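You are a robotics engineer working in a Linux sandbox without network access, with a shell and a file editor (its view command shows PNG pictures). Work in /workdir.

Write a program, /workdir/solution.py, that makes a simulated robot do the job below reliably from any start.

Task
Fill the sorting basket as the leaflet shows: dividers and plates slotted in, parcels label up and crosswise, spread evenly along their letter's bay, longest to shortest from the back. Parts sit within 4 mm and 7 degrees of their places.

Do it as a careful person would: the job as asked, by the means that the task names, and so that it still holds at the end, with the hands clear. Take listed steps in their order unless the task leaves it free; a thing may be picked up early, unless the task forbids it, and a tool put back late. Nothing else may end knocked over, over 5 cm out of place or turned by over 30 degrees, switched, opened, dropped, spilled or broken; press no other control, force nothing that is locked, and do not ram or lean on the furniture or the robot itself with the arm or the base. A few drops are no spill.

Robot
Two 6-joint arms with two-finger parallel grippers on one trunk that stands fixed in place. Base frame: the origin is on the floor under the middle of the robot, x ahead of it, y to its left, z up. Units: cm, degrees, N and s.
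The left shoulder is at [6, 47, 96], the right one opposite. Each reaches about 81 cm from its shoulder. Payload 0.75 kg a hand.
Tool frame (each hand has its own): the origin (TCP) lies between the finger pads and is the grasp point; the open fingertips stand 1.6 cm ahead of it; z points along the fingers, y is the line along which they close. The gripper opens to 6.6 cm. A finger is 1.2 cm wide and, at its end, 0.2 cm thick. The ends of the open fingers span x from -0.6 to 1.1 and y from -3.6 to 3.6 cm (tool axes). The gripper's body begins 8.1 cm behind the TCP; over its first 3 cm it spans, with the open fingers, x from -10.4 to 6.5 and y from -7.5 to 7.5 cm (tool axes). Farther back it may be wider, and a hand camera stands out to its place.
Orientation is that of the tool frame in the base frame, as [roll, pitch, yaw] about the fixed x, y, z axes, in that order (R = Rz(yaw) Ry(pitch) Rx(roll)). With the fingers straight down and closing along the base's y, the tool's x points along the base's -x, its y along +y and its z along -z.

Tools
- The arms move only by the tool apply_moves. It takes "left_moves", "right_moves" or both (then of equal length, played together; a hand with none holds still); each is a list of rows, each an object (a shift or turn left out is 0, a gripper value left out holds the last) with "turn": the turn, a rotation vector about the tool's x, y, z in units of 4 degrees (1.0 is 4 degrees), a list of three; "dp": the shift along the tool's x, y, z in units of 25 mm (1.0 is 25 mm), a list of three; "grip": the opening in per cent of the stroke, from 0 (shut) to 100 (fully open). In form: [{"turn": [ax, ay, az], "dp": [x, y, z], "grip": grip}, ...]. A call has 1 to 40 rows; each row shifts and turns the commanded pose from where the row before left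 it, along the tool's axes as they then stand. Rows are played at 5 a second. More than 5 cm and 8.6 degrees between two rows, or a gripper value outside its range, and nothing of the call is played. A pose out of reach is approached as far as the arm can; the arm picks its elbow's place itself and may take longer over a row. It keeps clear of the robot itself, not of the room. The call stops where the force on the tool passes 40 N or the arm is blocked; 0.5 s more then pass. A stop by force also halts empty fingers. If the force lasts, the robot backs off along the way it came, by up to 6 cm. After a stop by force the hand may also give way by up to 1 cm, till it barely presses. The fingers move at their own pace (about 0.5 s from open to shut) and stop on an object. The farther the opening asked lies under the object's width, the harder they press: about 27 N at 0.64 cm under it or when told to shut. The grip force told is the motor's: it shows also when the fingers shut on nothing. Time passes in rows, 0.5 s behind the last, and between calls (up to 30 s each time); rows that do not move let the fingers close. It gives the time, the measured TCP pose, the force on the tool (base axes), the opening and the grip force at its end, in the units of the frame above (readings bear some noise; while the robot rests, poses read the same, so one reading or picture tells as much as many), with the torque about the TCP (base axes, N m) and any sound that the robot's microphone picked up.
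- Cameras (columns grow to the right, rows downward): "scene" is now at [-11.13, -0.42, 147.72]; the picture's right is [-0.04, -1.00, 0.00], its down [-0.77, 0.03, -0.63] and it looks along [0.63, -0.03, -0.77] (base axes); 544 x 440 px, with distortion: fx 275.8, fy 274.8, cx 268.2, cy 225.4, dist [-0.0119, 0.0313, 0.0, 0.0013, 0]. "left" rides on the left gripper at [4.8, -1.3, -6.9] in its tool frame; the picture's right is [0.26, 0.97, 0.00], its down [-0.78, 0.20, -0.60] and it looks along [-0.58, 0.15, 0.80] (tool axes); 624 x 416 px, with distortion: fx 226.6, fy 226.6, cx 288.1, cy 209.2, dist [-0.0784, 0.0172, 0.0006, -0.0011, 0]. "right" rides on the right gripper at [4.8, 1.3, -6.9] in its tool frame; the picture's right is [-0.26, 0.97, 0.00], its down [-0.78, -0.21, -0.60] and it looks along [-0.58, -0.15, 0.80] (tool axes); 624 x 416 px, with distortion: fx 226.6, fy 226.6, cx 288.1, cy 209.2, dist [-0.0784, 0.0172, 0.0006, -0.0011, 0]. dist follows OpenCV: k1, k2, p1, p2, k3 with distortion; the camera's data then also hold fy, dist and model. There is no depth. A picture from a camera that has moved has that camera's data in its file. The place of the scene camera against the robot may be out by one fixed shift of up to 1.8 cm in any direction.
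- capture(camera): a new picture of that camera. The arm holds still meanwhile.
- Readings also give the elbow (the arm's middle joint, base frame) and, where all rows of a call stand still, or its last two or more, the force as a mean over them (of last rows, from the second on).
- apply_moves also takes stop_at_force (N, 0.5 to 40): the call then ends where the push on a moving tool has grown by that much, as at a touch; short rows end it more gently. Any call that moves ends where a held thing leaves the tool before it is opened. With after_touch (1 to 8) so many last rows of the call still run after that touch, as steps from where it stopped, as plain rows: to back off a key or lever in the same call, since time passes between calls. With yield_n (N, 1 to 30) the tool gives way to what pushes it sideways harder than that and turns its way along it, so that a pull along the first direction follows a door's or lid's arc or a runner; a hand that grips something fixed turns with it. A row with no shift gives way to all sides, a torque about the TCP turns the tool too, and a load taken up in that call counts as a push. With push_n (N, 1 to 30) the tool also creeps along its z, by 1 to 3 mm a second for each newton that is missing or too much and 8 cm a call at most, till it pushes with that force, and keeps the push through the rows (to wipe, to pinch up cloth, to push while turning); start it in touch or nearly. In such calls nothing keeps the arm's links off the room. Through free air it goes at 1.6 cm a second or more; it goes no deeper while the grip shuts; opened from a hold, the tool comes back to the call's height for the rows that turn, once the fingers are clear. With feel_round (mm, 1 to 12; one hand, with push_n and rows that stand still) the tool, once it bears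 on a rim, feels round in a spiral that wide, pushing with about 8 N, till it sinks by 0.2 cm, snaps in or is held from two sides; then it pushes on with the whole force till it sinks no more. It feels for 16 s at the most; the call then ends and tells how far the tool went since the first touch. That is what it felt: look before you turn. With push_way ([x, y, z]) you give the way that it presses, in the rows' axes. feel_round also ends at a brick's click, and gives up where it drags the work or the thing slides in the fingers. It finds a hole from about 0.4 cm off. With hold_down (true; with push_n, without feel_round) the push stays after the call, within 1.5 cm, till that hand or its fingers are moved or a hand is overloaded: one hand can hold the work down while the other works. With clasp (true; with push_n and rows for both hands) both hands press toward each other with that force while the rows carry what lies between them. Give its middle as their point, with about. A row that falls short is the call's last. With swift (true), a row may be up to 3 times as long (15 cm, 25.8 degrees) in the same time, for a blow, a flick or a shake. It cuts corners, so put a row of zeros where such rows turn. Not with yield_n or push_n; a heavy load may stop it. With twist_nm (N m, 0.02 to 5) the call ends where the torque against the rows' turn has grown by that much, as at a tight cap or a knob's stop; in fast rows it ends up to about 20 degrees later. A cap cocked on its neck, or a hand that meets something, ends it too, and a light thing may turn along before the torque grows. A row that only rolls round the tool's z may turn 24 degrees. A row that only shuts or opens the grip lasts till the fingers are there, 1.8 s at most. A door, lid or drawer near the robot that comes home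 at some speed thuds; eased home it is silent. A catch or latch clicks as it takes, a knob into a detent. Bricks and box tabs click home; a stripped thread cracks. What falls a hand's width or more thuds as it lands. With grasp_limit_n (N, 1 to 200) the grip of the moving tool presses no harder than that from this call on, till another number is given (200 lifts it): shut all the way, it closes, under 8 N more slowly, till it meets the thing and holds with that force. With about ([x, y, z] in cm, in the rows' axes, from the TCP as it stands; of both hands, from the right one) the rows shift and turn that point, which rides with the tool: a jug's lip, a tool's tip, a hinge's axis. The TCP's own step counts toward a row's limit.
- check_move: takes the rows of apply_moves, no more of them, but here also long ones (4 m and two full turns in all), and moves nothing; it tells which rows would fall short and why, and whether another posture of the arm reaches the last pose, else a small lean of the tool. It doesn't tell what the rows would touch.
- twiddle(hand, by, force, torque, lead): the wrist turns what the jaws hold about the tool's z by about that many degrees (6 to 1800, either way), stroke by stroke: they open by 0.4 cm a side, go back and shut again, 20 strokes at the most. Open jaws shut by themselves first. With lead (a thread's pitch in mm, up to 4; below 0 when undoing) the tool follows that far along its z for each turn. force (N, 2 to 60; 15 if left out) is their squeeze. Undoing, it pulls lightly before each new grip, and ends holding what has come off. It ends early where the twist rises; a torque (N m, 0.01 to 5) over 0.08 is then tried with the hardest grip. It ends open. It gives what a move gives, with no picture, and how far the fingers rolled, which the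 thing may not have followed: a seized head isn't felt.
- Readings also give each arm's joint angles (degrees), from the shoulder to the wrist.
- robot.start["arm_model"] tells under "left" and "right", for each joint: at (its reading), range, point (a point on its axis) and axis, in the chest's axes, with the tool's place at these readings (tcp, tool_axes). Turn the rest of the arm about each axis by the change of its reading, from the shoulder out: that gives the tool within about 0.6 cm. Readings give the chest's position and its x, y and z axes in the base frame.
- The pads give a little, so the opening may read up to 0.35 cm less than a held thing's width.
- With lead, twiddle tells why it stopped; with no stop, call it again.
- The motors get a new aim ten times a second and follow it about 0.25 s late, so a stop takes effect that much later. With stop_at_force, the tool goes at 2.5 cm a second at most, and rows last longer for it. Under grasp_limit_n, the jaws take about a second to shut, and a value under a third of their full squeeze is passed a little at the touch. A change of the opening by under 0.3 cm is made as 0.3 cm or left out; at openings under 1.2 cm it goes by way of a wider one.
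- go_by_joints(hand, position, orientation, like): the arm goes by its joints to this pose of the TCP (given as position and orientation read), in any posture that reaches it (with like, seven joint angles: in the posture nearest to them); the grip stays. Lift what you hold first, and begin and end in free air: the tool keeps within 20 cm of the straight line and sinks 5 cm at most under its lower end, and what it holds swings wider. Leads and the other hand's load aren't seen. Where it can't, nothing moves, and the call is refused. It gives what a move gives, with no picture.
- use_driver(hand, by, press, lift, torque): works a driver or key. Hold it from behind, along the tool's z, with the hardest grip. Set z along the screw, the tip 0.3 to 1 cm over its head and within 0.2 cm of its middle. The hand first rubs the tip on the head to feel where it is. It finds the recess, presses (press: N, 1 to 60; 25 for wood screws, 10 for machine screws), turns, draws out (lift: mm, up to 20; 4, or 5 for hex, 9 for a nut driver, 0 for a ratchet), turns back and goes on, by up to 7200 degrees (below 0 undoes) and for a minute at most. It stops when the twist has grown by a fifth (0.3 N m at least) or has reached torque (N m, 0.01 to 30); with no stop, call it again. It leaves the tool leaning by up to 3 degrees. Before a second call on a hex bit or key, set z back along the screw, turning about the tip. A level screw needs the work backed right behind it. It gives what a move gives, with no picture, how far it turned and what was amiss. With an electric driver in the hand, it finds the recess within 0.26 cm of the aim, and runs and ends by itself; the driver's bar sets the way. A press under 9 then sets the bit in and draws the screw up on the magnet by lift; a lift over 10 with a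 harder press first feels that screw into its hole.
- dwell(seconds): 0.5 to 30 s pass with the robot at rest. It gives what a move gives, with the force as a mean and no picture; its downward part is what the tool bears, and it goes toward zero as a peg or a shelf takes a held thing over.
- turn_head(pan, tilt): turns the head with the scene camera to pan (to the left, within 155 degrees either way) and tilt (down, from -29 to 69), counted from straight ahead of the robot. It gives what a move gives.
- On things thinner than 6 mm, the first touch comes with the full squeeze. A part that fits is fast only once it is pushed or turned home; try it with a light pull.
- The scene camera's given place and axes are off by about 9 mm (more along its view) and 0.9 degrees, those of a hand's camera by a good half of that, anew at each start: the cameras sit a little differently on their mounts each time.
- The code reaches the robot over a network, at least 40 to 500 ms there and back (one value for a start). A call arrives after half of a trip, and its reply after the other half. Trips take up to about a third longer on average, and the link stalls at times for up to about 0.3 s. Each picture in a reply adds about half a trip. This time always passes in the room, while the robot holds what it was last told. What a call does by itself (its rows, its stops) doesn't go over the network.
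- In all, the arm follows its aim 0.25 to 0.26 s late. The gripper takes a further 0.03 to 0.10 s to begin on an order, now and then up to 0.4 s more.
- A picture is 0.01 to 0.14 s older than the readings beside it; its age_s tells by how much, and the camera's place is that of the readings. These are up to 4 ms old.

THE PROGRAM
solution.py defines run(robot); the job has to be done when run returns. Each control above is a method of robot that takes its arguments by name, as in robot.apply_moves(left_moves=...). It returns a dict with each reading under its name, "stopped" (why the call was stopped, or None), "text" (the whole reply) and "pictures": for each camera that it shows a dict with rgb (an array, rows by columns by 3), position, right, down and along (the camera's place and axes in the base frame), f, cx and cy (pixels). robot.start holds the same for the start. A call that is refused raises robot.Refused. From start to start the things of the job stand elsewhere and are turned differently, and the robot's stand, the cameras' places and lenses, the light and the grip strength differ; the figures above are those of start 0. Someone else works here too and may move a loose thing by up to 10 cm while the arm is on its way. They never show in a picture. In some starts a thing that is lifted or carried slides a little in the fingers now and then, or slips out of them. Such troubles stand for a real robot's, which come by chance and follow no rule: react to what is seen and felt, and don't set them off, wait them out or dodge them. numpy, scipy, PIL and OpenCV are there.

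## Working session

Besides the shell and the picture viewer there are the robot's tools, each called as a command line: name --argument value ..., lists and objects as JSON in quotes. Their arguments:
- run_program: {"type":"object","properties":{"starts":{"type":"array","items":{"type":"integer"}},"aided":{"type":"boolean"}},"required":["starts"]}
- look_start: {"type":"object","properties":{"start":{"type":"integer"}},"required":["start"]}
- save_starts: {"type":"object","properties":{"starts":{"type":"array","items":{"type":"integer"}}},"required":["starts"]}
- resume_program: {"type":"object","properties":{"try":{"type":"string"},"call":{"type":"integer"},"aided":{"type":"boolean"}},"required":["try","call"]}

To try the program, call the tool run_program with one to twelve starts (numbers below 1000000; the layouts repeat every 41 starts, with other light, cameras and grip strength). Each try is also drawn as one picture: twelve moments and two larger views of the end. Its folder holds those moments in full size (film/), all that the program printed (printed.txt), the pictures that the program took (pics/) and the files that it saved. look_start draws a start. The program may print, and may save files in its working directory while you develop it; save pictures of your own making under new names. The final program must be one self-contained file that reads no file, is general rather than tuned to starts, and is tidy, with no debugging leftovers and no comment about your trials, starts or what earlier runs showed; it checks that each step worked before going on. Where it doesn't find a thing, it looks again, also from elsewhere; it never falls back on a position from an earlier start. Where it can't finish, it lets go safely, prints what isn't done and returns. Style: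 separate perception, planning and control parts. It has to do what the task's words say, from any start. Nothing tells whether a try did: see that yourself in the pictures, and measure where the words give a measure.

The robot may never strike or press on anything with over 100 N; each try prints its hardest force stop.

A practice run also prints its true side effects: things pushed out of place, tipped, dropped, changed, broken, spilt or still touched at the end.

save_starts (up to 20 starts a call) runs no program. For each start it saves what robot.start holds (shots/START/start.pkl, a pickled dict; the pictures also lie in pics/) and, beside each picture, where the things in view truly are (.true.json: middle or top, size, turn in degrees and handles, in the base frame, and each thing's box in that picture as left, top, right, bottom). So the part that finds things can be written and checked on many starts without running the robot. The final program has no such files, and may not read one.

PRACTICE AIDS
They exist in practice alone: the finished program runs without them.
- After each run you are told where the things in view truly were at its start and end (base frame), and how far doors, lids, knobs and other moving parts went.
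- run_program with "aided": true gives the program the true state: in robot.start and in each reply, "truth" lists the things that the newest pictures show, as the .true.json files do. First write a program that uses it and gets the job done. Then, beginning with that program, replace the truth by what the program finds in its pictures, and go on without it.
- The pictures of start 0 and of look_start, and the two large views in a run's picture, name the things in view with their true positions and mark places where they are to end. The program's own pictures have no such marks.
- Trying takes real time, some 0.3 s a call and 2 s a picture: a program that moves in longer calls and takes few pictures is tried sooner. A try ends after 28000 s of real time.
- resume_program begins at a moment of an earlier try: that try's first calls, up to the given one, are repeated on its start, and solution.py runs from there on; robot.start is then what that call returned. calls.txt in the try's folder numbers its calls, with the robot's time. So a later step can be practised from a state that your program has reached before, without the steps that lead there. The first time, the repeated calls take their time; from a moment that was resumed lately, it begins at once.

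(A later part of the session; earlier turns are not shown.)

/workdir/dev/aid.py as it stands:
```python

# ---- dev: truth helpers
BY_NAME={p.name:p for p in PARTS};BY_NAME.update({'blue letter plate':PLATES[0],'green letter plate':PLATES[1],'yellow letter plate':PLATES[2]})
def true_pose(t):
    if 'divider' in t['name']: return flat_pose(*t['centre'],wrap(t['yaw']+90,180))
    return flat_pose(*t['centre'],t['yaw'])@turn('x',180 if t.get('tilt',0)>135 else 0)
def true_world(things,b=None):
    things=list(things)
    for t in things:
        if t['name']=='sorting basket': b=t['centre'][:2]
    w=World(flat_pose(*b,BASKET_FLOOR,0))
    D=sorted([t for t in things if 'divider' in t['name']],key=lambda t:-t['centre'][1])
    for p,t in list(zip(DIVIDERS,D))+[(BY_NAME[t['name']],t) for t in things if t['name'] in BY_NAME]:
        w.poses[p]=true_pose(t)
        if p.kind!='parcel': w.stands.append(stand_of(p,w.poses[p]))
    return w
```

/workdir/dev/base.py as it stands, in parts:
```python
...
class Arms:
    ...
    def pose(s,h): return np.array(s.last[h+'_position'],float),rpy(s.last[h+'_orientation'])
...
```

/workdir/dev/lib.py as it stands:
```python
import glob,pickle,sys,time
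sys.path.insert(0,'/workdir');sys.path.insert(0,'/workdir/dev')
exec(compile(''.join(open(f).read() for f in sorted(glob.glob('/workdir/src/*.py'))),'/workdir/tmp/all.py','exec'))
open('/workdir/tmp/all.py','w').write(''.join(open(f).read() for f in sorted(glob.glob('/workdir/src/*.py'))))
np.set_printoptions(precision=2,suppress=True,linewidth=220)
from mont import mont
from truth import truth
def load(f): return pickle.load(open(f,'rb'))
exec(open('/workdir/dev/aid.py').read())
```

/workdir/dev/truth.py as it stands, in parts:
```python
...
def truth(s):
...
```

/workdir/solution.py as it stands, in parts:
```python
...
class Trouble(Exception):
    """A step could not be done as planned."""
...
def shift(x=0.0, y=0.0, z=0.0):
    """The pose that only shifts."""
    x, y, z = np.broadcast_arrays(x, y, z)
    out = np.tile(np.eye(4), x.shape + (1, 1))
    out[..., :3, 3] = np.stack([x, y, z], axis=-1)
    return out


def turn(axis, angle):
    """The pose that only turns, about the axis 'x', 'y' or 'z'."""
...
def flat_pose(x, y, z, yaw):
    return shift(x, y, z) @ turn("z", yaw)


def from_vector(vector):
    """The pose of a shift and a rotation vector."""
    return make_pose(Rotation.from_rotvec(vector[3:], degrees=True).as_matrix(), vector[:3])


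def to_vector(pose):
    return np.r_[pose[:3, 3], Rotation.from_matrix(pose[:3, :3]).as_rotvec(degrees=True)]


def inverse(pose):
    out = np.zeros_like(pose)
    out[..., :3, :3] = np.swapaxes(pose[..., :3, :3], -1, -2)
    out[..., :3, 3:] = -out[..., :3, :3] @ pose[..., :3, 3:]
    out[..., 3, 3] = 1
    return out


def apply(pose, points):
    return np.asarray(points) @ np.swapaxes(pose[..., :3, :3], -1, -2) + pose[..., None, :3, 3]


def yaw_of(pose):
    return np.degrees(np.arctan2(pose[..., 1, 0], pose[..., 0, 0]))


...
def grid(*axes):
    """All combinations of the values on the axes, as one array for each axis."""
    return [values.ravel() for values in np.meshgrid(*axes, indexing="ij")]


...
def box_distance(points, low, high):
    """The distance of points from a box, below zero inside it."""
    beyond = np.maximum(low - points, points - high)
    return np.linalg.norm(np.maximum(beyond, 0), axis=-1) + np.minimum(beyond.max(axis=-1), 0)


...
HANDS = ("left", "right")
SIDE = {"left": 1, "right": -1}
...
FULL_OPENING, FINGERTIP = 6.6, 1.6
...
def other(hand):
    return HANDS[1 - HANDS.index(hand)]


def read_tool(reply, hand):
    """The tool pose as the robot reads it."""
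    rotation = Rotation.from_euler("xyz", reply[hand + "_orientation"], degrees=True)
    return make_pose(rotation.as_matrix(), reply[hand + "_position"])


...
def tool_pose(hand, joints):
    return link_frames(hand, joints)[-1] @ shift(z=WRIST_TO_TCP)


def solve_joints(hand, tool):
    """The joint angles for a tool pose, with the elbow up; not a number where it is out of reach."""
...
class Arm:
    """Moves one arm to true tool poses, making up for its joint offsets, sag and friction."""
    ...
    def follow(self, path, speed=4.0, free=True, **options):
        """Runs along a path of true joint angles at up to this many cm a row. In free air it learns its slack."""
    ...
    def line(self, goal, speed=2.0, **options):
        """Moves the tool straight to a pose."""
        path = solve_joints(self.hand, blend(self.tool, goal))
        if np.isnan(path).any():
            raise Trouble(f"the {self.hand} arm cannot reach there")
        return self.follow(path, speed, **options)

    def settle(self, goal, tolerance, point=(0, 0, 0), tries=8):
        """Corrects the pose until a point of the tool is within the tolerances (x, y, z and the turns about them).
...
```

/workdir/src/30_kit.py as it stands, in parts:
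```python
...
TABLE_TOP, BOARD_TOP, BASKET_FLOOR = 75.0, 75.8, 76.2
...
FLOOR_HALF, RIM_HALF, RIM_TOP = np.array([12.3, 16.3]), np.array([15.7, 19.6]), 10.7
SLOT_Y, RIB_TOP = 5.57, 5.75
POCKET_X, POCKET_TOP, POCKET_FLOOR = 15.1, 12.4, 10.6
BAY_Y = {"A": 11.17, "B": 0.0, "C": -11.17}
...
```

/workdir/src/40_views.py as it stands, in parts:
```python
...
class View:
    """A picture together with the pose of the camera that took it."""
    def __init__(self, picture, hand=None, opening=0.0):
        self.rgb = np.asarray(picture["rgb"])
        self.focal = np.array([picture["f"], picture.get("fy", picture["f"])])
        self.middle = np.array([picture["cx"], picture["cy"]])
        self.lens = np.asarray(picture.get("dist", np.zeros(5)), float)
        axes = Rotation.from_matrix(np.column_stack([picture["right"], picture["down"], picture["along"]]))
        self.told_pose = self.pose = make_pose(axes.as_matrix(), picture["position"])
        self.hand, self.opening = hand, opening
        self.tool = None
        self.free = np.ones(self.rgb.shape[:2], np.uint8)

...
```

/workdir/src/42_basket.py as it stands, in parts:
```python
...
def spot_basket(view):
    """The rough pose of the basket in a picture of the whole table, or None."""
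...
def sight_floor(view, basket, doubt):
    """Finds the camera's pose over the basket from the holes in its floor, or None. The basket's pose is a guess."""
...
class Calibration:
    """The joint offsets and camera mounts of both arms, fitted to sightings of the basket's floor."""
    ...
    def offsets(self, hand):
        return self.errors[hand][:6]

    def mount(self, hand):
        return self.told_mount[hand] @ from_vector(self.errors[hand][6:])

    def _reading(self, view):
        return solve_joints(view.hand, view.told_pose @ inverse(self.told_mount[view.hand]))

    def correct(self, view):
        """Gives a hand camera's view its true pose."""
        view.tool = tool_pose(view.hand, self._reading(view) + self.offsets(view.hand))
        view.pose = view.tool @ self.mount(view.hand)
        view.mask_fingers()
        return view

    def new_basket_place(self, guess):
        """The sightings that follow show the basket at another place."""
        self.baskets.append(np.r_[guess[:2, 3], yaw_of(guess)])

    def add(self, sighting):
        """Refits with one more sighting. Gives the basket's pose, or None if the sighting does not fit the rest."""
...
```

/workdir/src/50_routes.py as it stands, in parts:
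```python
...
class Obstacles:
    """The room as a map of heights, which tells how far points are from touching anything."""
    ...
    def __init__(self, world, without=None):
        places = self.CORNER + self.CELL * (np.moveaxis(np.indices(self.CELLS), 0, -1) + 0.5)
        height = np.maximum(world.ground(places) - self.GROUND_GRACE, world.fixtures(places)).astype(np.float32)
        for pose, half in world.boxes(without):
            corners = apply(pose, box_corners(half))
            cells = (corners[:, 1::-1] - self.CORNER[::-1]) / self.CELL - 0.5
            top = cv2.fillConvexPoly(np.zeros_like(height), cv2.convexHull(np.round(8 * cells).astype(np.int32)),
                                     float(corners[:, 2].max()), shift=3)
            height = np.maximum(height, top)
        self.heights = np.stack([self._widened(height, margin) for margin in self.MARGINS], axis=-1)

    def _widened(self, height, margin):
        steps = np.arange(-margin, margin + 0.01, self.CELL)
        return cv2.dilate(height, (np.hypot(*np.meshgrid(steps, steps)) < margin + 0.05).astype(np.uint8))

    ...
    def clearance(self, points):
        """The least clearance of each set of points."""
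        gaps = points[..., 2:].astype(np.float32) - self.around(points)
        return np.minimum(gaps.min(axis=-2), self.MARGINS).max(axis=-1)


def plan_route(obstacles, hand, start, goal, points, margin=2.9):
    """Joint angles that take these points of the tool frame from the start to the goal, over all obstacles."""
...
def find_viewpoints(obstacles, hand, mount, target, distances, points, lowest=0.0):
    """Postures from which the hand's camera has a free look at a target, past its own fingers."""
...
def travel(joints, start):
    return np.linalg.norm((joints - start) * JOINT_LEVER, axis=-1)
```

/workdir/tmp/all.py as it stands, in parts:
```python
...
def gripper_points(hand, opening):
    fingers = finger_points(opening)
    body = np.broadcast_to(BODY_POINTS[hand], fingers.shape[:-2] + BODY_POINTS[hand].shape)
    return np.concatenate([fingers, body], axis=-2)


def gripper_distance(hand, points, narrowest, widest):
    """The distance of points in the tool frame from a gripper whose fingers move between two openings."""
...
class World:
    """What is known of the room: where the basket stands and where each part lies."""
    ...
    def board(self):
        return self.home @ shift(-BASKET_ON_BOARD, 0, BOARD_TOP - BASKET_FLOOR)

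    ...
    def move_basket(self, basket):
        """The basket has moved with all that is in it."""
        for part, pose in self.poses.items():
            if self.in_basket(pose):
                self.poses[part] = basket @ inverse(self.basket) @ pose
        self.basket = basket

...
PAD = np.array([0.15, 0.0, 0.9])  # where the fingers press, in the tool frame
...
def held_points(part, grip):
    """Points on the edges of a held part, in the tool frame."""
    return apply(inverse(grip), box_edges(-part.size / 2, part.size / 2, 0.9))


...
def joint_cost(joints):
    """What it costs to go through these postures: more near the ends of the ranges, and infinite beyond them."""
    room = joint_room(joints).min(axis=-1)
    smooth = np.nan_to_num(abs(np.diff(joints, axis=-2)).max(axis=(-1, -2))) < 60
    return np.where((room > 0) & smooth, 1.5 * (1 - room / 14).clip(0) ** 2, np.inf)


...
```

```bash
cd /workdir && python3 - <<'EOF'
s=open('src/50_routes.py').read()
s=s.replace('''        self.heights = np.stack([self._widened(height, margin) for margin in self.MARGINS], axis=-1)
''','''        self.heights = np.stack([self._widened(height, margin) for margin in self.MARGINS], axis=-1)
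        self.airborne = []  # functions that give the distance of points from something in the air
''')
s=s.replace('''        return np.minimum(gaps.min(axis=-2), self.MARGINS).max(axis=-1)
''','''        least = np.minimum(gaps.min(axis=-2), self.MARGINS).max(axis=-1)
        return np.min([least] + [distance(points).min(axis=-1) for distance in self.airborne], axis=0)
''')
open('src/50_routes.py','w').write(s)
EOF
cat > src/62_rig.py <<'EOF'
# ======================================================================================================================
# Control: both arms and their cameras in the known world
# ======================================================================================================================

@dataclass
class Held:
    part: Part
    grip: np.ndarray  # the tool's pose in the part's frame
    width: float


class Rig:
    """Takes the hands and their cameras where they are wanted, one at a time, with the other arm out of the way."""

    PARKING = {hand: solve_joints(hand, shift(31, 46 * SIDE[hand], 108) @ turn("y", 180)) for hand in HANDS}

    def __init__(self, robot):
        self.robot = robot
        self.arms = {hand: Arm(robot, hand) for hand in HANDS}
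        self.held = dict.fromkeys(HANDS)
        self.calibration = Calibration(robot.start)
        self.world = None

    def points(self, hand):
        """Points on the gripper and on what it holds, in the tool frame."""
        points, held = gripper_points(hand, self.arms[hand].opening), self.held[hand]
        return np.vstack([points, held_points(held.part, held.grip)]) if held else points

    def obstacles(self, hand):
        obstacles, rival = Obstacles(self.world), other(hand)
        arm, held = self.arms[rival], self.held[rival]
        if not self.parked(rival):
            to_tool = inverse(arm.tool)
            obstacles.airborne.append(lambda p: gripper_distance(rival, apply(to_tool, p), arm.opening, arm.opening))
            if held:
                half = held.part.size / 2
                obstacles.airborne.append(lambda p: box_distance(apply(held.grip @ to_tool, p), -half, half))
        return obstacles

    def parked(self, hand):
        return travel(self.arms[hand].joints, self.PARKING[hand]) < 9

    def route(self, hand, joints, speed=4.0):
        arm = self.arms[hand]
        if not arm.follow(plan_route(self.obstacles(hand), hand, arm.joints, joints, self.points(hand)), speed):
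            raise Trouble(f"the {hand} arm was stopped on its way")

    def park(self, hand):
        if not self.parked(hand):
            self.route(hand, self.PARKING[hand])

    def go(self, hand, joints):
        self.park(other(hand))
        self.route(hand, joints, speed=3.0 if self.held[hand] else 4.5)

    def open(self, hand, opening=FULL_OPENING):
        if abs(self.arms[hand].opening - opening) > 0.2:
            self.arms[hand].grip(opening)

    def picture(self, hand):
        picture = self.robot.capture(camera=hand)["pictures"][hand]
        return self.calibration.correct(View(picture, hand, self.arms[hand].opening))

    def overview(self):
        return View(self.robot.capture(camera="scene")["pictures"]["scene"])

    def viewpoints(self, hand, target, distances, lowest=0.0):
        self.park(other(hand))
        return find_viewpoints(Obstacles(self.world), hand, self.calibration.mount(hand), np.asarray(target, float),
                               distances, self.points(hand), lowest)

    def look_from(self, hand, viewpoints, costs):
        """Takes a picture from the cheapest viewpoint that the arm can get to."""
        costs = costs + 0.02 * travel(viewpoints.joints, self.arms[hand].joints)
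        for best in np.argsort(costs)[:4]:
            try:
                self.go(hand, viewpoints.joints[best])
            except Trouble:
                continue
            return self.picture(hand)
        raise Trouble(f"no viewpoint for the {hand} hand")

    def take_in(self, view, doubt):
        """Uses the holes of the basket's floor in a view to refine the calibration and the basket's pose."""
        sighting = sight_floor(view, self.world.basket, doubt)
        basket = self.calibration.add(sighting) if sighting and sighting.lead > 4 else None
        if basket is not None:
            self.world.move_basket(basket)
            for hand, arm in self.arms.items():
                arm.offsets = self.calibration.offsets(hand)
            self.calibration.correct(view)
        return basket is not None

    def study_floor(self, hand, count, doubt, lowest=0.0):
        """Looks at the basket's floor from postures that differ from the earlier ones. Tells how many looks were good."""
        tried = [s.view.joints for s, _ in self.calibration.sightings if s.view.hand == hand]
        good = 0
        for attempt in range(2 * count + 2):
            spot = ((0, 0), (3, 5), (3, -5), (-2, 4), (-2, -4))[attempt % 5]
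            options = self.viewpoints(hand, (self.world.basket @ shift(*spot))[:3, 3], (22, 26, 30, 35), lowest)
            novelty = np.min([np.linalg.norm((options.joints - joints) * [2, 1.5, 1, 1, 1, 0.5], axis=1)
                              for joints in tried] + [np.full(len(options.joints), 90.0)], axis=0)
            view = self.look_from(hand, options, 0.3 * options.distance + 0.002 * options.tilt ** 2 - 0.1 * novelty)
            tried.append(view.joints)
            good += self.take_in(view, doubt if good < 3 else 1.5)
            if good == count:
                break
        return good

    def calibrate(self):
        """Finds the basket, and learns from its floor where the hands and their cameras truly are."""
        view = View(self.robot.start["pictures"]["scene"])
        for pan, tilt in ((0, 50), (15, 45), (-15, 45), (0, 60), (None, None)):
            basket = spot_basket(view)
            if basket is not None:
                break
            if pan is None:
                raise Trouble("the basket is not to be seen")
            self.robot.turn_head(pan=pan, tilt=tilt)
            view = self.overview()
        self.world = World(basket)
        self.calibration.new_basket_place(basket)
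        for hand in sorted(HANDS, key=lambda hand: -self.arms[hand].tool[2, 3]):
            self.park(hand)
        for hand in HANDS:
            self.open(hand)
            if self.study_floor(hand, 7, doubt=5.0, lowest=BASKET_FLOOR + 18) < 4:
                raise Trouble(f"the {hand} hand's camera does not make out the basket's floor")
        self.world.home = self.world.basket

    def _rim_grip(self, goal):
        """The hand, and its pose in the basket frame, that best pinches the front rim here and at the goal."""
        lean, roll = grid(range(-40, 41, 10), (90, -90))
        grips = shift(*RIM_PINCH) @ turn("x", 180 + lean) @ turn("z", roll) @ shift(*-PAD)
        tools = np.array([self.world.basket, goal]) @ grips[:, None]
        tools = np.concatenate([tools @ shift(z=-6), tools], axis=1)
        costs = {hand: joint_cost(solve_joints(hand, tools)) + 0.03 * abs(lean) for hand in HANDS}
        hand = min(HANDS, key=lambda hand: costs[hand].min())
        if not np.isfinite(costs[hand].min()):
            raise Trouble("the basket's rim is out of reach")
        return hand, grips[np.argmin(costs[hand])]

    def slide_basket(self, goal):
        """Pinches the basket's front rim and slides it to the goal."""
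        hand, grip = self._rim_grip(goal)
        arm, tool = self.arms[hand], self.world.basket @ grip
        self.open(hand, 4.5)
        self.go(hand, solve_joints(hand, tool @ shift(z=-6)))
        arm.line(tool)
        arm.settle(tool, (0.15, 0.15, 0.15, 2, 2, 1))
        grip = inverse(self.world.basket) @ arm.tool
        arm.grip(0)
        LOG('rim width', arm.opening)
        arm.line(goal @ grip, speed=1.0, free=False)
        arm.settle(goal @ grip, (0.15, 0.15, 0.3, 2, 2, 0.5))
        LOG('in grip', to_vector(inverse(goal @ grip) @ arm.tool), arm.reply[hand + '_wrist_force'])
        self.picture(hand)
        self.world.move_basket(goal)
        self.calibration.new_basket_place(goal)
        arm.grip(4.5)
        arm.line(arm.tool @ shift(z=-6))
        self.open(hand)
        return hand


EOF
python3 - <<'EOF'
s=open('/workdir/src/30_kit.py').read()
s=s.replace("SLOT_Y, RIB_TOP = 5.57, 5.75\n","RIM_PINCH = (-14.9, 0.0, 9.7)\nSLOT_Y, RIB_TOP = 5.57, 5.75\n")
open('/workdir/src/30_kit.py','w').write(s)
s=open('/workdir/src/42_basket.py').read()
s=s.replace('''        view.tool = tool_pose(view.hand, self._reading(view) + self.offsets(view.hand))
''','''        view.joints = self._reading(view) + self.offsets(view.hand)
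        view.tool = tool_pose(view.hand, view.joints)
''')
open('/workdir/src/42_basket.py','w').write(s)
s=open('/workdir/src/40_views.py').read()
s=s.replace("        self.tool = None\n","        self.tool = self.joints = None\n")
open('/workdir/src/40_views.py','w').write(s)
EOF
cat > dev/harness.py <<'EOF'

# ---- dev harness
import pickle, time, traceback
np.set_printoptions(precision=2,suppress=True,linewidth=220)
T0=time.time()
def LOG(*a):
    with open('log.txt','a') as f: print(*a,file=f)
DOWN=np.diag([-1.,1,-1,1])
class Spy:
    """records every picture with the truth"""
    def __init__(s,robot): s.r=robot;s.start=robot.start;s.n=0;s.truth={};s.note('',robot.start);s.calls=0;s.tag='';s.rig=None;s.t=0
    def note(s,cam,r):
        for t in r.get('truth',[]):
            k=t['name']
            if 'divider' in k:
                old=[q for q in s.truth if 'divider' in q]
                k=min(old,key=lambda q:np.linalg.norm(np.subtract(s.truth[q]['centre'],t['centre']))) if len(old)==2 else 'divider%d'%len(old)
            s.truth[k]=t
    def __getattr__(s,k):
        f=getattr(s.r,k)
        def g(**a):
            s.calls+=1;r=f(**a);s.t=r.get('time_s',s.t)
            if r.get('stopped'): LOG('  STOP',s.calls,r['stopped'])
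            if k=='capture':
                cam=a['camera'];s.note(cam,r);s.last=r;rig=s.rig;d=dict(pic=r['pictures'][cam],cam=cam,truth=r.get('truth'),tag=s.tag,call=s.calls)
                if rig is not None and rig.world is not None:
                    w=rig.world
                    d.update(opening={h:rig.arms[h].opening for h in HANDS},tools={h:rig.arms[h].tool for h in HANDS},errors=dict(rig.calibration.errors),told_mount=rig.calibration.told_mount,basket=w.basket,home=w.home,
                        poses={p.name:q for p,q in w.poses.items()},stands=list(w.stands),held={h:v and (v.part.name,v.grip,v.width) for h,v in rig.held.items()})
                pickle.dump(d,open('v%03d.pkl'%s.n,'wb'));s.n+=1
            return r
        return g
EOF
cat > dev/mk.sh <<'EOF'
#!/bin/bash
cd /workdir; cat src/*.py dev/harness.py dev/aid.py dev/$1.py > solution.py; python3 -m py_compile solution.py
EOF
chmod +x dev/mk.sh
cat > dev/e8.py <<'EOF'
def run(robot):
    S=Spy(robot);rig=Rig(S);S.rig=rig
    ti=rig.take_in
    def take(view,doubt):
        s=sight_floor(view,rig.world.basket,doubt)
        e=s and to_vector(inverse(rig.world.basket)@view.pose@inverse(s.camera))
        t=time.time();r=ti(view,doubt);LOG(S.n-1,view.hand[0],view.joints.round(),s and (s.holes,round(s.lead)),e,r,rig.world.basket[:2,3],'%.2f'%yaw_of(rig.world.basket),'%.1fs'%(time.time()-t));return r
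    rig.take_in=take
    S.tag='cal';rig.calibrate();w=rig.world
    LOG(rig.calibration.errors,S.truth.get('sorting basket',{}).get('centre'),S.t,time.time()-T0)
    for h in HANDS: rig.park(h)
    S.tag='scene';rig.overview()
    tw=true_world(S.truth.values(),w.basket[:2,3]);w.poses,w.stands=tw.poses,tw.stands
    S.tag='survey'
    for h in HANDS:
        spots=[(-11,29),(-11,41),(1,41),(1,29),(13,29),(13,41),(17,10)] if h=='left' else [(-11,-28),(-8,-38),(8,-38),(2,-27),(12,-27)]
        for x,y in spots:
            o=rig.viewpoints(h,(w.board@shift(x,y,1))[:3,3],(24,28,33),BOARD_TOP+15)
            rig.look_from(h,o,0.2*o.distance+0.002*o.tilt**2)
    S.tag='slide';b=w.basket[:2,3]
    goal=flat_pose(max(40,b[0]-13),b[1]+np.clip(-3-b[1],-2,2),BASKET_FLOOR,0)
    h=rig.slide_basket(goal);LOG('goal',goal[:2,3])
    for k in (h,other(h)): rig.study_floor(k,2,2.0)
    LOG(rig.calibration.errors,S.truth.get('sorting basket',{}),S.t,time.time()-T0)
    h=rig.slide_basket(w.home);rig.study_floor(h,1,2.0);rig.park(h);LOG('home',w.home[:2,3],yaw_of(w.home))
EOF
dev/mk.sh e8 && cat > dev/fake.py <<'EOF'
# dry run with an ideal robot (catches crashes)
exec(open('/workdir/dev/lib.py').read())
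st=load('shots/0/start.pkl');T,b=truth(0)
class Fake:
    start=st
    def __init__(s): s.T={h:read_tool(st,h) for h in HANDS};s.w={h:6.6 for h in HANDS}
    def apply_moves(s,**k):
        r={'stopped':None}
        for h in HANDS:
            for row in k.get(h+'_moves',[]):
                s.T[h]=s.T[h]@from_vector(np.r_[np.array(row.get('dp',[0,0,0]))*2.5,np.array(row.get('turn',[0,0,0]))*4]);s.w[h]=row.get('grip',s.w[h]/.066)*.066
            r.update({h+'_position':s.T[h][:3,3],h+'_orientation':Rotation.from_matrix(s.T[h][:3,:3]).as_euler('xyz',degrees=True),h+'_width':s.w[h],h+'_wrist_force':[0,0,0]})
        return r
    def capture(s,camera):
        p=dict(st['pictures'][camera])
        if camera!='scene':
            C=s.T[camera]@inverse(read_tool(st,camera))@View(p).pose;p.update(right=C[:3,0],down=C[:3,1],along=C[:3,2],position=C[:3,3])
        return {'pictures':{camera:p}}
LOG=print
if __name__=='__main__':
    rig=Rig(Fake());rig.take_in=lambda v,d:(print(v.hand,v.joints,v.pose[:3,3]) or True);t=time.time();rig.calibrate();print(time.time()-t)
    rig.slide_basket(shift(-13)@rig.world.basket)
EOF
python3 dev/fake.py
```

```text
left [ 38.47  35.66  59.41   5.85  58.15 156.5 ] [ 53.82   6.96 104.94]
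left [  44.84   41.21   47.88  -17.86   72.46 -132.35] [ 54.28   9.82 105.4 ]
left [25.35 35.1  60.71 35.24 65.34 10.36] [ 49.26  15.94 104.05]
left [46.05 42.84 41.96 -5.46 83.46 44.44] [ 42.01   5.47 103.11]
left [  43.69   17.75   86.5    -2.55   38.68 -162.62] [ 47.73  11.01 107.61]
left [ 58.38  21.35  84.57 -34.79  55.47 -41.79] [ 38.23  12.41 103.33]
left [30.07 46.43 36.38 13.94 79.22 87.65] [ 54.47  10.13 105.59]
right [ 40.93  39.87  51.32   4.87  61.29 159.69] [ 53.75  -4.09 105.3 ]
right [  46.68   35.94   50.95   -9.02   60.31 -128.56] [ 52.3   -6.81 109.27]
right [34.55 46.74 36.55 10.21 79.59 31.4 ] [ 49.01 -10.17 103.08]
right [  49.37   49.07   33.3    -7.17   72.91 -159.54] [ 51.79  -0.25 105.34]
right [ 50.46  44.47  38.41 -14.08  86.37 -38.02] [ 43.55  -9.4  104.08]
right [41.6  14.6  94.7  14.1  33.29 56.97] [ 38.21  -9.59 103.66]
right [ 34.37  33.18  63.29  25.44  49.62 112.33] [ 52.72  -6.69 107.72]
1.4522302150726318
rim width 0.0
in grip [-0.11 -0.04  0.15 -0.29  0.2  -0.24] [0, 0, 0]
```

run_program --starts '[0,4,20,9]' --aided true

```text
start 0: the program crashed; ended at 110 s after 47 calls; force stops 0; side effects: none; picture: runs/013_start0/film.png
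truly, at the start (base frame, cm): basket divider middle [55.0, -35.0, 79.7], turned -90.0 degrees; basket divider middle [55.0, -40.2, 79.7], turned -90.0 degrees; blue letter plate middle [60.0, -26.5, 78.5], turned -90.0 degrees; green letter plate middle [69.0, -26.5, 78.5], turned -90.0 degrees; yellow letter plate middle [64.5, -26.5, 78.5], turned -90.0 degrees; thick parcel middle [62.4, 43.0, 77.8], turned 108.0 degrees; flat parcel middle [50.5, -27.0, 76.7], turned -98.0 degrees; roll parcel middle [41.5, 27.5, 77.0], turned -78.0 degrees; tiny parcel middle [66.4, 29.2, 76.7], turned -94.0 degrees; long parcel middle [41.5, 38.5, 77.3], turned -95.0 degrees; short parcel middle [59.2, 27.8, 77.1], turned -86.0 degrees; slim parcel middle [52.4, 36.7, 76.8], turned -155.0 degrees; wide parcel middle [41.5, -27.0, 77.1], turned -83.0 degrees; square parcel middle [50.3, 28.5, 77.4], turned -94.0 degrees; stubby parcel middle [70.7, 39.5, 77.2], turned 0.0 degrees; sorting basket middle [56.2, 1.0, 82.2], turned -90.0 degrees
truly, at the end (base frame, cm): basket divider middle [55.0, -35.0, 79.7], turned -90.0 degrees; basket divider middle [55.0, -40.2, 79.7], turned -90.0 degrees; blue letter plate middle [60.0, -26.5, 78.5], turned -90.0 degrees; green letter plate middle [69.0, -26.5, 78.5], turned -90.0 degrees; yellow letter plate middle [64.5, -26.5, 78.5], turned -90.0 degrees; thick parcel middle [62.4, 43.0, 77.8], turned 108.0 degrees; flat parcel middle [50.5, -27.0, 76.7], turned -98.0 degrees; roll parcel middle [41.5, 27.5, 77.0], turned -78.0 degrees; tiny parcel middle [66.4, 29.2, 76.7], turned -94.0 degrees; long parcel middle [41.5, 38.5, 77.3], turned -95.0 degrees; short parcel middle [59.2, 27.8, 77.1], turned -86.0 degrees; slim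 parcel middle [52.4, 36.7, 76.8], turned -155.0 degrees; wide parcel middle [41.5, -27.0, 77.1], turned -83.0 degrees; square parcel middle [50.3, 28.5, 77.4], turned -94.0 degrees; stubby parcel middle [70.7, 39.5, 77.2], turned 0.0 degrees; leaflet middle [89.8, 39.8, 88.3], turned -88.0 degrees
truly, parts that move: left drawer of the table slides from 0 (shut) to 310 (open) mm: 0 at the start, 0 to 0 on the way, 0 at the end
Traceback (most recent call last):
  File "solution.py", line 1481, in run
    rig.look_from(h,o,0.2*o.distance+0.002*o.tilt**2)
    ~~~~~~~~~~~~~^^^^^^^^^^^^^^^^^^^^^^^^^^^^^^^^^^^^
  File "solution.py", line 1330, in look_from
    raise Trouble(f"no viewpoint for the {hand} hand")
<run_path>.Trouble: no viewpoint for the left hand

start 4: the program crashed; ended at 133 s after 46 calls; force stops 0; side effects: none; picture: runs/013_start4/film.png
truly, at the start (base frame, cm): basket divider middle [60.0, -35.0, 79.7], turned -90.0 degrees; basket divider middle [60.0, -40.2, 79.7], turned -90.0 degrees; blue letter plate middle [65.0, -26.5, 78.5], turned -90.0 degrees; green letter plate middle [74.0, -26.5, 78.5], turned -90.0 degrees; yellow letter plate middle [69.5, -26.5, 78.5], turned -90.0 degrees; thick parcel middle [65.8, 39.9, 77.8], turned -116.0 degrees; flat parcel middle [55.5, -27.0, 76.7], turned -98.0 degrees; roll parcel middle [46.5, 27.5, 77.0], turned -78.0 degrees; long parcel middle [46.5, 38.5, 77.3], turned -95.0 degrees; short parcel middle [62.6, 27.2, 77.1], turned -74.0 degrees; slim parcel middle [56.6, 42.9, 76.8], turned 18.0 degrees; wide parcel middle [46.5, -27.0, 77.1], turned -83.0 degrees; square parcel middle [55.3, 28.5, 77.4], turned -94.0 degrees; stubby parcel middle [74.0, 36.9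, 77.2], turned -111.0 degrees; sorting basket middle [61.2, 1.0, 82.2], turned -90.0 degrees; parcel kit board middle [60.0, 1.0, 76.9], turned -90.0 degrees
truly, at the end (base frame, cm): basket divider middle [60.0, -35.0, 79.7], turned -90.0 degrees; basket divider middle [60.0, -40.2, 79.7], turned -90.0 degrees; blue letter plate middle [65.0, -26.5, 78.5], turned -90.0 degrees; green letter plate middle [74.0, -26.5, 78.5], turned -90.0 degrees; yellow letter plate middle [69.5, -26.5, 78.5], turned -90.0 degrees; thick parcel middle [65.8, 39.9, 77.8], turned -116.0 degrees; flat parcel middle [55.5, -27.0, 76.7], turned -98.0 degrees; roll parcel middle [46.5, 27.5, 77.0], turned -78.0 degrees; tiny parcel middle [73.0, 27.0, 76.7], turned -100.0 degrees; long parcel middle [46.5, 38.5, 77.3], turned -95.0 degrees; short parcel middle [62.6, 27.2, 77.1], turned -74.0 degrees; slim parcel middle [56.6, 42.9, 76.8], turned 18.0 degrees; wide parcel middle [46.5, -27.0, 77.1], turned -83.0 degrees; square parcel middle [55.3, 28.5, 77.4], turned -94.0 degrees; stubby parcel middle [74.0, 36.9, 77.2], turned -111.0 degrees; leaflet middle [91.6, 36.7, 88.3], turned -86.0 degrees
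truly, parts that move: left drawer of the table slides from 0 (shut) to 310 (open) mm: 0 at the start, 0 to 0 on the way, 0 at the end
Traceback (most recent call last):
  File "solution.py", line 1481, in run
    rig.look_from(h,o,0.2*o.distance+0.002*o.tilt**2)
    ~~~~~~~~~~~~~^^^^^^^^^^^^^^^^^^^^^^^^^^^^^^^^^^^^
  File "solution.py", line 1330, in look_from
    raise Trouble(f"no viewpoint for the {hand} hand")
<run_path>.Trouble: no viewpoint for the left hand

start 20: the program crashed; ended at 120 s after 48 calls; force stops 0; side effects: none; picture: runs/013_start20/film.png
truly, at the start (base frame, cm): basket divider middle [40.0, -50.0, 79.7], turned -90.0 degrees; basket divider middle [40.0, -55.2, 79.7], turned -90.0 degrees; blue letter plate middle [45.0, -41.5, 78.5], turned -90.0 degrees; green letter plate middle [54.0, -41.5, 78.5], turned -90.0 degrees; yellow letter plate middle [49.5, -41.5, 78.5], turned -90.0 degrees; thick parcel middle [44.0, 23.5, 77.8], turned -84.0 degrees; flat parcel middle [35.5, -42.0, 76.7], turned -98.0 degrees; roll parcel middle [26.5, 12.5, 77.0], turned -78.0 degrees; tiny parcel middle [53.0, 12.0, 76.7], turned -100.0 degrees; long parcel middle [26.5, 23.5, 77.3], turned -95.0 degrees; short parcel middle [44.2, 12.8, 77.1], turned -86.0 degrees; slim parcel middle [35.5, 19.8, 76.8], turned 3.0 degrees; wide parcel middle [26.5, -42.0, 77.1], turned -83.0 degrees; square parcel middle [35.3, 13.5, 77.4], turned -94.0 degrees; sorting basket middle [41.2, -14.0, 82.2], turned -90.0 degrees; parcel kit board middle [40.0, -14.0, 76.9], turned -90.0 degrees
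truly, at the end (base frame, cm): basket divider middle [40.0, -50.0, 79.7], turned -90.0 degrees; basket divider middle [40.0, -55.2, 79.7], turned -90.0 degrees; blue letter plate middle [45.0, -41.5, 78.5], turned -90.0 degrees; green letter plate middle [54.0, -41.5, 78.5], turned -90.0 degrees; yellow letter plate middle [49.5, -41.5, 78.5], turned -90.0 degrees; thick parcel middle [44.0, 23.5, 77.8], turned -84.0 degrees; flat parcel middle [35.5, -42.0, 76.7], turned -98.0 degrees; roll parcel middle [26.5, 12.5, 77.0], turned -78.0 degrees; tiny parcel middle [53.0, 12.0, 76.7], turned -100.0 degrees; long parcel middle [26.5, 23.5, 77.3], turned -95.0 degrees; short parcel middle [44.2, 12.8, 77.1], turned -86.0 degrees; slim parcel middle [35.5, 19.8, 76.8], turned 3.0 degrees; wide parcel middle [26.5, -42.0, 77.1], turned -83.0 degrees; square parcel middle [35.3, 13.5, 77.4], turned -94.0 degrees; stubby parcel middle [54.8, 23.4, 77.2], turned -165.0 degrees; leaflet middle [72.8, 23.4, 88.3], turned -90.0 degrees
Traceback (most recent call last):
  File "solution.py", line 1481, in run
    rig.look_from(h,o,0.2*o.distance+0.002*o.tilt**2)
    ~~~~~~~~~~~~~^^^^^^^^^^^^^^^^^^^^^^^^^^^^^^^^^^^^
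  File "solution.py", line 1330, in look_from
    raise Trouble(f"no viewpoint for the {hand} hand")
<run_path>.Trouble: no viewpoint for the left hand

start 9: the program crashed; ended at 131 s after 47 calls; force stops 0; side effects: none; picture: runs/013_start9/film.png
truly, at the start (base frame, cm): basket divider middle [50.0, -30.0, 79.7], turned -90.0 degrees; basket divider middle [50.0, -35.2, 79.7], turned -90.0 degrees; blue letter plate middle [55.0, -21.5, 78.5], turned -90.0 degrees; green letter plate middle [64.0, -21.5, 78.5], turned -90.0 degrees; yellow letter plate middle [59.5, -21.5, 78.5], turned -90.0 degrees; thick parcel middle [54.0, 43.5, 77.8], turned -84.0 degrees; flat parcel middle [45.5, -22.0, 76.7], turned -98.0 degrees; roll parcel middle [36.5, 32.5, 77.0], turned -78.0 degrees; tiny parcel middle [59.7, 34.6, 76.7], turned 94.0 degrees; long parcel middle [36.5, 43.5, 77.3], turned -95.0 degrees; short parcel middle [54.2, 32.8, 77.1], turned -86.0 degrees; slim parcel middle [44.8, 47.9, 76.8], turned 42.0 degrees; wide parcel middle [36.5, -22.0, 77.1], turned -83.0 degrees; square parcel middle [45.3, 33.5, 77.4], turned -94.0 degrees; stubby parcel middle [66.1, 32.7, 77.2], turned 89.0 degrees; sorting basket middle [51.2, 6.0, 82.2], turned -90.0 degrees
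truly, at the end (base frame, cm): basket divider middle [50.0, -30.0, 79.7], turned -90.0 degrees; basket divider middle [50.0, -35.2, 79.7], turned -90.0 degrees; blue letter plate middle [55.0, -21.5, 78.5], turned -90.0 degrees; green letter plate middle [64.0, -21.5, 78.5], turned -90.0 degrees; yellow letter plate middle [59.5, -21.5, 78.5], turned -90.0 degrees; thick parcel middle [54.0, 43.5, 77.8], turned -84.0 degrees; flat parcel middle [45.5, -22.0, 76.7], turned -98.0 degrees; roll parcel middle [36.5, 32.5, 77.0], turned -78.0 degrees; tiny parcel middle [59.7, 34.6, 76.7], turned 94.0 degrees; long parcel middle [36.5, 43.5, 77.3], turned -95.0 degrees; short parcel middle [54.2, 32.8, 77.1], turned -86.0 degrees; slim parcel middle [44.8, 47.9, 76.8], turned 42.0 degrees; wide parcel middle [36.5, -22.0, 77.1], turned -83.0 degrees; square parcel middle [45.3, 33.5, 77.4], turned -94.0 degrees; stubby parcel middle [66.1, 32.7, 77.2], turned 89.0 degrees; leaflet middle [81.6, 36.3, 88.3], turned -90.0 degrees
truly, parts that move: left drawer of the table slides from 0 (shut) to 310 (open) mm: 0 at the start, 0 to 0 on the way, 0 at the end
Traceback (most recent call last):
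  File "solution.py", line 1481, in run
    rig.look_from(h,o,0.2*o.distance+0.002*o.tilt**2)
    ~~~~~~~~~~~~~^^^^^^^^^^^^^^^^^^^^^^^^^^^^^^^^^^^^
  File "solution.py", line 1330, in look_from
    raise Trouble(f"no viewpoint for the {hand} hand")
<run_path>.Trouble: no viewpoint for the left hand
```

```bash
cd /workdir; for d in runs/013*; do echo $d; cat $d/log.txt; tail -5 $d/printed.txt; done
```

```text
runs/013_start0
0 l [ 38.  35.  59.  11.  58. 158.] (970, 29) [-0.93  1.12 -1.87  5.73 -1.61 -6.24] True [55.6  -0.74] -3.36 0.1s
1 l [  42.   45.   39.   -9.   76. -137.] (895, 29) [ 0.46  0.17  0.06  0.35 -0.42  0.49] True [55.65 -0.78] -3.80 0.1s
2 l [32. 39. 52. 24. 70. -5.] (831, 35) [ 0.57 -0.18  0.29  0.25 -0.84  0.24] True [56.21 -0.76] -2.26 0.1s
3 l [  53.   12.   98.  -32.   38. -136.] (992, 39) [ 0.09 -0.02  0.04  0.07 -0.05  0.41] True [56.23 -0.66] -1.95 0.1s
4 l [ 61.  31.  64. -24.  67. -20.] (620, 12) [ 0.01 -0.1   0.    0.23  0.09  0.16] True [56.26 -0.69] -1.83 0.1s
5 l [50. 45. 33. -5. 83. 76.] (858, 30) [ 0.13  0.01  0.05  0.08 -0.14 -0.02] True [56.27 -0.73] -1.90 0.1s
6 l [ 17.  39.  54.  38.  72. 101.] (993, 35) [-0.15 -0.01  0.03 -0.16  0.04 -0.08] True [56.26 -0.73] -1.89 0.1s
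7 r [ 38.  35.  61.   8.  57. 157.] (957, 31) [ 0.25  1.07  0.33 -2.6  -0.5   2.56] True [57.37  0.47] -0.55 0.1s
8 r [  45.   36.   52.   -8.   61. -130.] (904, 28) [-0.23 -0.14 -0.09 -0.05  0.06 -0.11] True [57.29  0.38] -0.64 0.1s
9 r [34. 42. 44. 10. 77. 30.] (833, 41) [0.05 0.   0.03 0.13 0.14 0.09] True [57.34  0.44] -0.58 0.1s
10 r [ 41.  47.  37.  12.  71. 128.] (978, 46) [ 0.07  0.03  0.02  0.03 -0.13 -0.02] True [57.37  0.47] -0.55 0.1s
11 r [ 50.  42.  45. -14.  84. -38.] (872, 32) [-0.08  0.12 -0.03  0.05 -0.01  0.02] True [57.31  0.42] -0.64 0.1s
12 r [ 62.  19.  91. -46.  50. -59.] (716, 25) [-0.    0.06 -0.01  0.2   0.09 -0.1 ] True [57.29  0.39] -0.64 0.1s
13 r [  43.   20.   91.   -6.   26. -128.] (810, 29) [-0.02 -0.01 -0.04  0.04 -0.01 -0.06] True [57.3  0.4] -0.63 0.1s
{'left': array([-1.27,  0.38, -0.6 ,  4.5 , -2.58,  3.03, -0.15,  0.12, -0.76, -0.24, -0.2 , -0.37]), 'right': array([-1.59, -0.28,  0.5 ,  2.2 , -1.34, -0.53,  0.01,  0.06,  0.91,  0.06, -0.29, -0.26])} [56.2, 1.0, 82.2] 86.3 50.17522406578064
    rig.look_from(h,o,0.2*o.distance+0.002*o.tilt**2)
    ~~~~~~~~~~~~~^^^^^^^^^^^^^^^^^^^^^^^^^^^^^^^^^^^^
  File "solution.py", line 1330, in look_from
    raise Trouble(f"no viewpoint for the {hand} hand")
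<run_path>.Trouble: no viewpoint for the left hand
runs/013_start20
0 l [ 58.  38.  55.   2.  60. 145.] (968, 31) [-0.01  0.51 -0.31 -0.85  2.68  0.14] True [ 42.5  -12.61] 0.56 0.1s
1 l [  61.   48.   35.  -15.   82. -118.] (935, 34) [-0.99 -0.22 -0.07  0.23 -0.55  0.46] True [ 41.98 -13.52] 0.43 0.1s
2 l [  72.   35.   62.  -29.   53. -158.] (967, 33) [-0.03 -0.02  0.04 -0.02 -0.06 -0.04] True [ 41.91 -13.53] 0.26 0.1s
3 l [53. 41. 46. 13. 78. 18.] (911, 36) [ 0.01  0.   -0.02 -0.07  0.12 -0.05] True [ 41.91 -13.53] 0.14 0.1s
4 l [ 56.  51.  31.  11.  73. 145.] (979, 45) [ 0.03 -0.02 -0.   -0.09  0.13  0.05] True [ 41.94 -13.52] 0.24 0.1s
5 l [40. 32. 66. 37. 61. 87.] (1020, 38) [-0.02  0.03 -0.04  0.03  0.01  0.04] True [ 41.94 -13.54] 0.20 0.1s
6 l [  47.   19.   82.   10.   48. -165.] (945, 38) [-0.06 -0.02 -0.03 -0.16 -0.05  0.  ] True [ 41.95 -13.55] 0.26 0.1s
7 r [ 37.  14.  89.   9.  67. 121.] (897, 16) [-0.4   0.58  0.89  1.39 -0.8  -3.56] True [ 40.68 -14.28] -0.94 0.1s
8 r [  49.   22.   75.   -9.   71. -159.] (933, 37) [ 0.2   0.1   0.11  0.09 -1.2   0.01] True [ 40.88 -14.17] -0.76 0.1s
9 r [ 38.  45.  36.  -1. 114. -23.] (890, 32) [ 0.04 -0.07 -0.1   0.01  0.02 -0.09] True [ 40.76 -14.24] -0.86 0.1s
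10 r [ 34.  45.  39.  17. 103. 158.] (831, 28) [ 0.12  0.   -0.05 -0.06  0.13 -0.1 ] True [ 40.74 -14.26] -0.86 0.1s
11 r [ 22.  13.  92.  19.  81. -45.] (766, 28) [-0.03 -0.08 -0.   -0.09  0.05  0.18] True [ 40.74 -14.27] -0.84 0.1s
12 r [ 61.  18.  85. -18.  80.   6.] (837, 29) [-0.03  0.01  0.04  0.15 -0.18  0.  ] True [ 40.73 -14.29] -0.80 0.1s
13 r [ 63.  39.  51. -27.  96. -88.] (938, 36) [-0.05 -0.01  0.04  0.1  -0.03 -0.07] True [ 40.72 -14.31] -0.79 0.1s
{'left': array([ 1.19,  0.21, -0.11, -1.74, -0.95, -1.41,  0.62, -0.59, -0.47, -0.39, -0.21, -0.12]), 'right': array([-0.76, -0.19,  0.52,  0.68,  1.35, -3.21, -0.08, -0.2 ,  0.65, -0.62,  0.33,  0.  ])} [41.2, -14.0, 82.2] 98.4 58.01033091545105
    rig.look_from(h,o,0.2*o.distance+0.002*o.tilt**2)
    ~~~~~~~~~~~~~^^^^^^^^^^^^^^^^^^^^^^^^^^^^^^^^^^^^
  File "solution.py", line 1330, in look_from
    raise Trouble(f"no viewpoint for the {hand} hand")
<run_path>.Trouble: no viewpoint for the left hand
runs/013_start4
0 l [ 36.  39.  55.   7.  61. 154.] (896, 34) [ 2.19 -1.53  1.84 -0.46 -1.91 -2.69] True [60.66  0.97] -2.40 0.1s
1 l [ 45.  42.  38. -20.  84. -70.] (810, 22) [-1.53  0.14 -0.79  0.88  1.35 -0.86] True [60.95  1.12] -0.09 0.1s
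2 l [  37.   22.   88.    2.   27. -139.] (834, 30) [ 0.14  0.01  0.12 -0.01 -0.19  0.12] True [60.97  1.37] 0.50 0.1s
3 l [25. 49. 34. 25. 87. 21.] (887, 40) [ 0.   -0.03  0.02 -0.16 -0.04 -0.1 ] True [60.97  1.42] 0.49 0.1s
4 l [  36.   48.   36.    9.   73. -143.] (845, 30) [-0.02 -0.03 -0.03  0.06  0.01  0.01] True [60.97  1.41] 0.47 0.1s
5 l [ 37.  12. 102.  25.  23.  72.] (729, 26) [-0.01  0.03  0.05  0.02 -0.06  0.02] True [60.95  1.42] 0.48 0.1s
6 l [ 51.  17.  94. -42.  35. 163.] (710, 16) [-0.04 -0.04  0.03  0.09 -0.07  0.  ] True [60.94  1.41] 0.49 0.1s
7 r [ 44.  48.  36.  -5.  68. 160.] (939, 38) [ 0.03 -0.72 -0.89  0.32  2.6  -2.86] True [61.24  1.78] 0.87 0.1s
8 r [  52.   40.   51.  -23.   54. -150.] (880, 21) [ 0.31 -0.26  0.07 -0.24 -0.26 -0.49] True [61.21  1.74] 0.82 0.1s
9 r [23. 30. 68. 32. 53. 99.] (991, 32) [-0.19  0.11  0.04  0.22  0.05  0.13] True [61.31  1.87] 0.95 0.1s
10 r [ 36.  41.  45.  15.  73. -28.] (790, 27) [ 0.15  0.17  0.11  0.12 -0.25 -0.12] True [61.31  1.88] 0.92 0.1s
11 r [ 33.  44.  45.  16.  68. 119.] (811, 22) [ 0.02  0.04  0.02  0.    0.02 -0.  ] True [61.32  1.9 ] 0.92 0.1s
12 r [ 42.  26.  74.   4.  42. 127.] (999, 39) [-0.05 -0.04 -0.05 -0.07 -0.01  0.01] True [61.34  1.92] 0.94 0.1s
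13 r [ 43.  39.  52.   2.  51. 130.] (985, 43) [-0.   -0.02 -0.03 -0.05 -0.05  0.  ] True [61.34  1.92] 0.93 0.1s
{'left': array([-0.52,  0.12, -0.02, -0.88,  1.41,  3.52,  0.25, -0.24,  1.17, -0.05,  0.18, -0.16]), 'right': array([ 1.25,  0.39, -0.51, -1.02, -2.12, -2.1 ,  0.17,  0.36, -0.24, -0.43,  0.06, -0.14])} [61.2, 1.0, 82.2] 104.7 59.167330503463745
    rig.look_from(h,o,0.2*o.distance+0.002*o.tilt**2)
    ~~~~~~~~~~~~~^^^^^^^^^^^^^^^^^^^^^^^^^^^^^^^^^^^^
  File "solution.py", line 1330, in look_from
    raise Trouble(f"no viewpoint for the {hand} hand")
<run_path>.Trouble: no viewpoint for the left hand
runs/013_start9
0 l [ 34.  23.  80.  19.  55. 115.] (955, 26) [ 0.36  0.02  0.04  0.3  -0.62 -0.57] True [51.47  5.49] -0.57 0.1s
1 l [  41.   25.   74.   -9.   62. -136.] (913, 34) [-0.17  0.47 -0.04 -0.46 -0.57 -0.  ] True [50.59  5.65] -1.19 0.1s
2 l [35. 49. 33. 17. 88.  4.] (841, 35) [ 0.18  0.05  0.05  0.08 -0.14  0.05] True [50.78  5.63] -0.64 0.1s
3 l [ 48.  47.  32. -10.  95. 165.] (840, 26) [ 0.01 -0.05  0.04 -0.1   0.1   0.03] True [50.83  5.62] -0.51 0.1s
4 l [  51.   48.   32.   -9.   89. -161.] (921, 37) [ 0.    0.    0.02 -0.03  0.12  0.08] True [50.85  5.62] -0.48 0.1s
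5 l [ 47.  47.  30.  -9.  97. -74.] (890, 13) [-0.05 -0.02 -0.01 -0.03 -0.07  0.04] True [50.82  5.62] -0.49 0.1s
6 l [ 22.  42.  46.  24.  84. 112.] (821, 17) [-0.03  0.06 -0.09  0.04  0.05 -0.01] True [50.79  5.62] -0.53 0.1s
7 r [ 44.  37.  56.  10.  64. 128.] (814, 20) [ 0.66  2.4   0.64  3.63 -0.3  -2.49] True [50.62  5.44] -0.79 0.1s
8 r [  55.   35.   57.  -14.   60. -118.] (846, 30) [0.51 0.14 0.16 0.5  0.29 0.54] True [50.56  5.37] -0.83 0.1s
9 r [45. 46. 38.  1. 84. 14.] (785, 33) [0.12 0.13 0.07 0.09 0.17 0.12] True [50.71  5.54] -0.61 0.1s
10 r [  57.   49.   35.  -10.   73. -152.] (884, 31) [ 0.02  0.   -0.01 -0.08  0.07  0.05] True [50.72  5.55] -0.62 0.1s
11 r [ 55.  48.  31.  -9.  84. 142.] (734, 16) [ 0.02  0.03 -0.02 -0.1  -0.32  0.02] True [50.73  5.55] -0.54 0.1s
12 r [ 46.  46.  38.   9.  74. 104.] (898, 28) [-0.03  0.02  0.01  0.01 -0.02  0.02] True [50.73  5.55] -0.53 0.1s
13 r [ 55.  29.  69.  -9.  44. 146.] (944, 39) [-0.03 -0.05  0.   -0.04 -0.07 -0.14] True [50.73  5.55] -0.59 0.1s
{'left': array([ 0.09,  0.06,  0.16,  0.81,  0.42,  0.  ,  0.54,  0.31, -0.06,  0.05, -0.33, -0.3 ]), 'right': array([ 0.28,  0.4 , -0.52, -1.88,  3.47, -1.42,  0.47,  0.6 , -0.46,  0.28,  0.06, -0.12])} [51.2, 6.0, 82.2] 105.8 58.92204976081848
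    rig.look_from(h,o,0.2*o.distance+0.002*o.tilt**2)
    ~~~~~~~~~~~~~^^^^^^^^^^^^^^^^^^^^^^^^^^^^^^^^^^^^
  File "solution.py", line 1330, in look_from
    raise Trouble(f"no viewpoint for the {hand} hand")
<run_path>.Trouble: no viewpoint for the left hand
```

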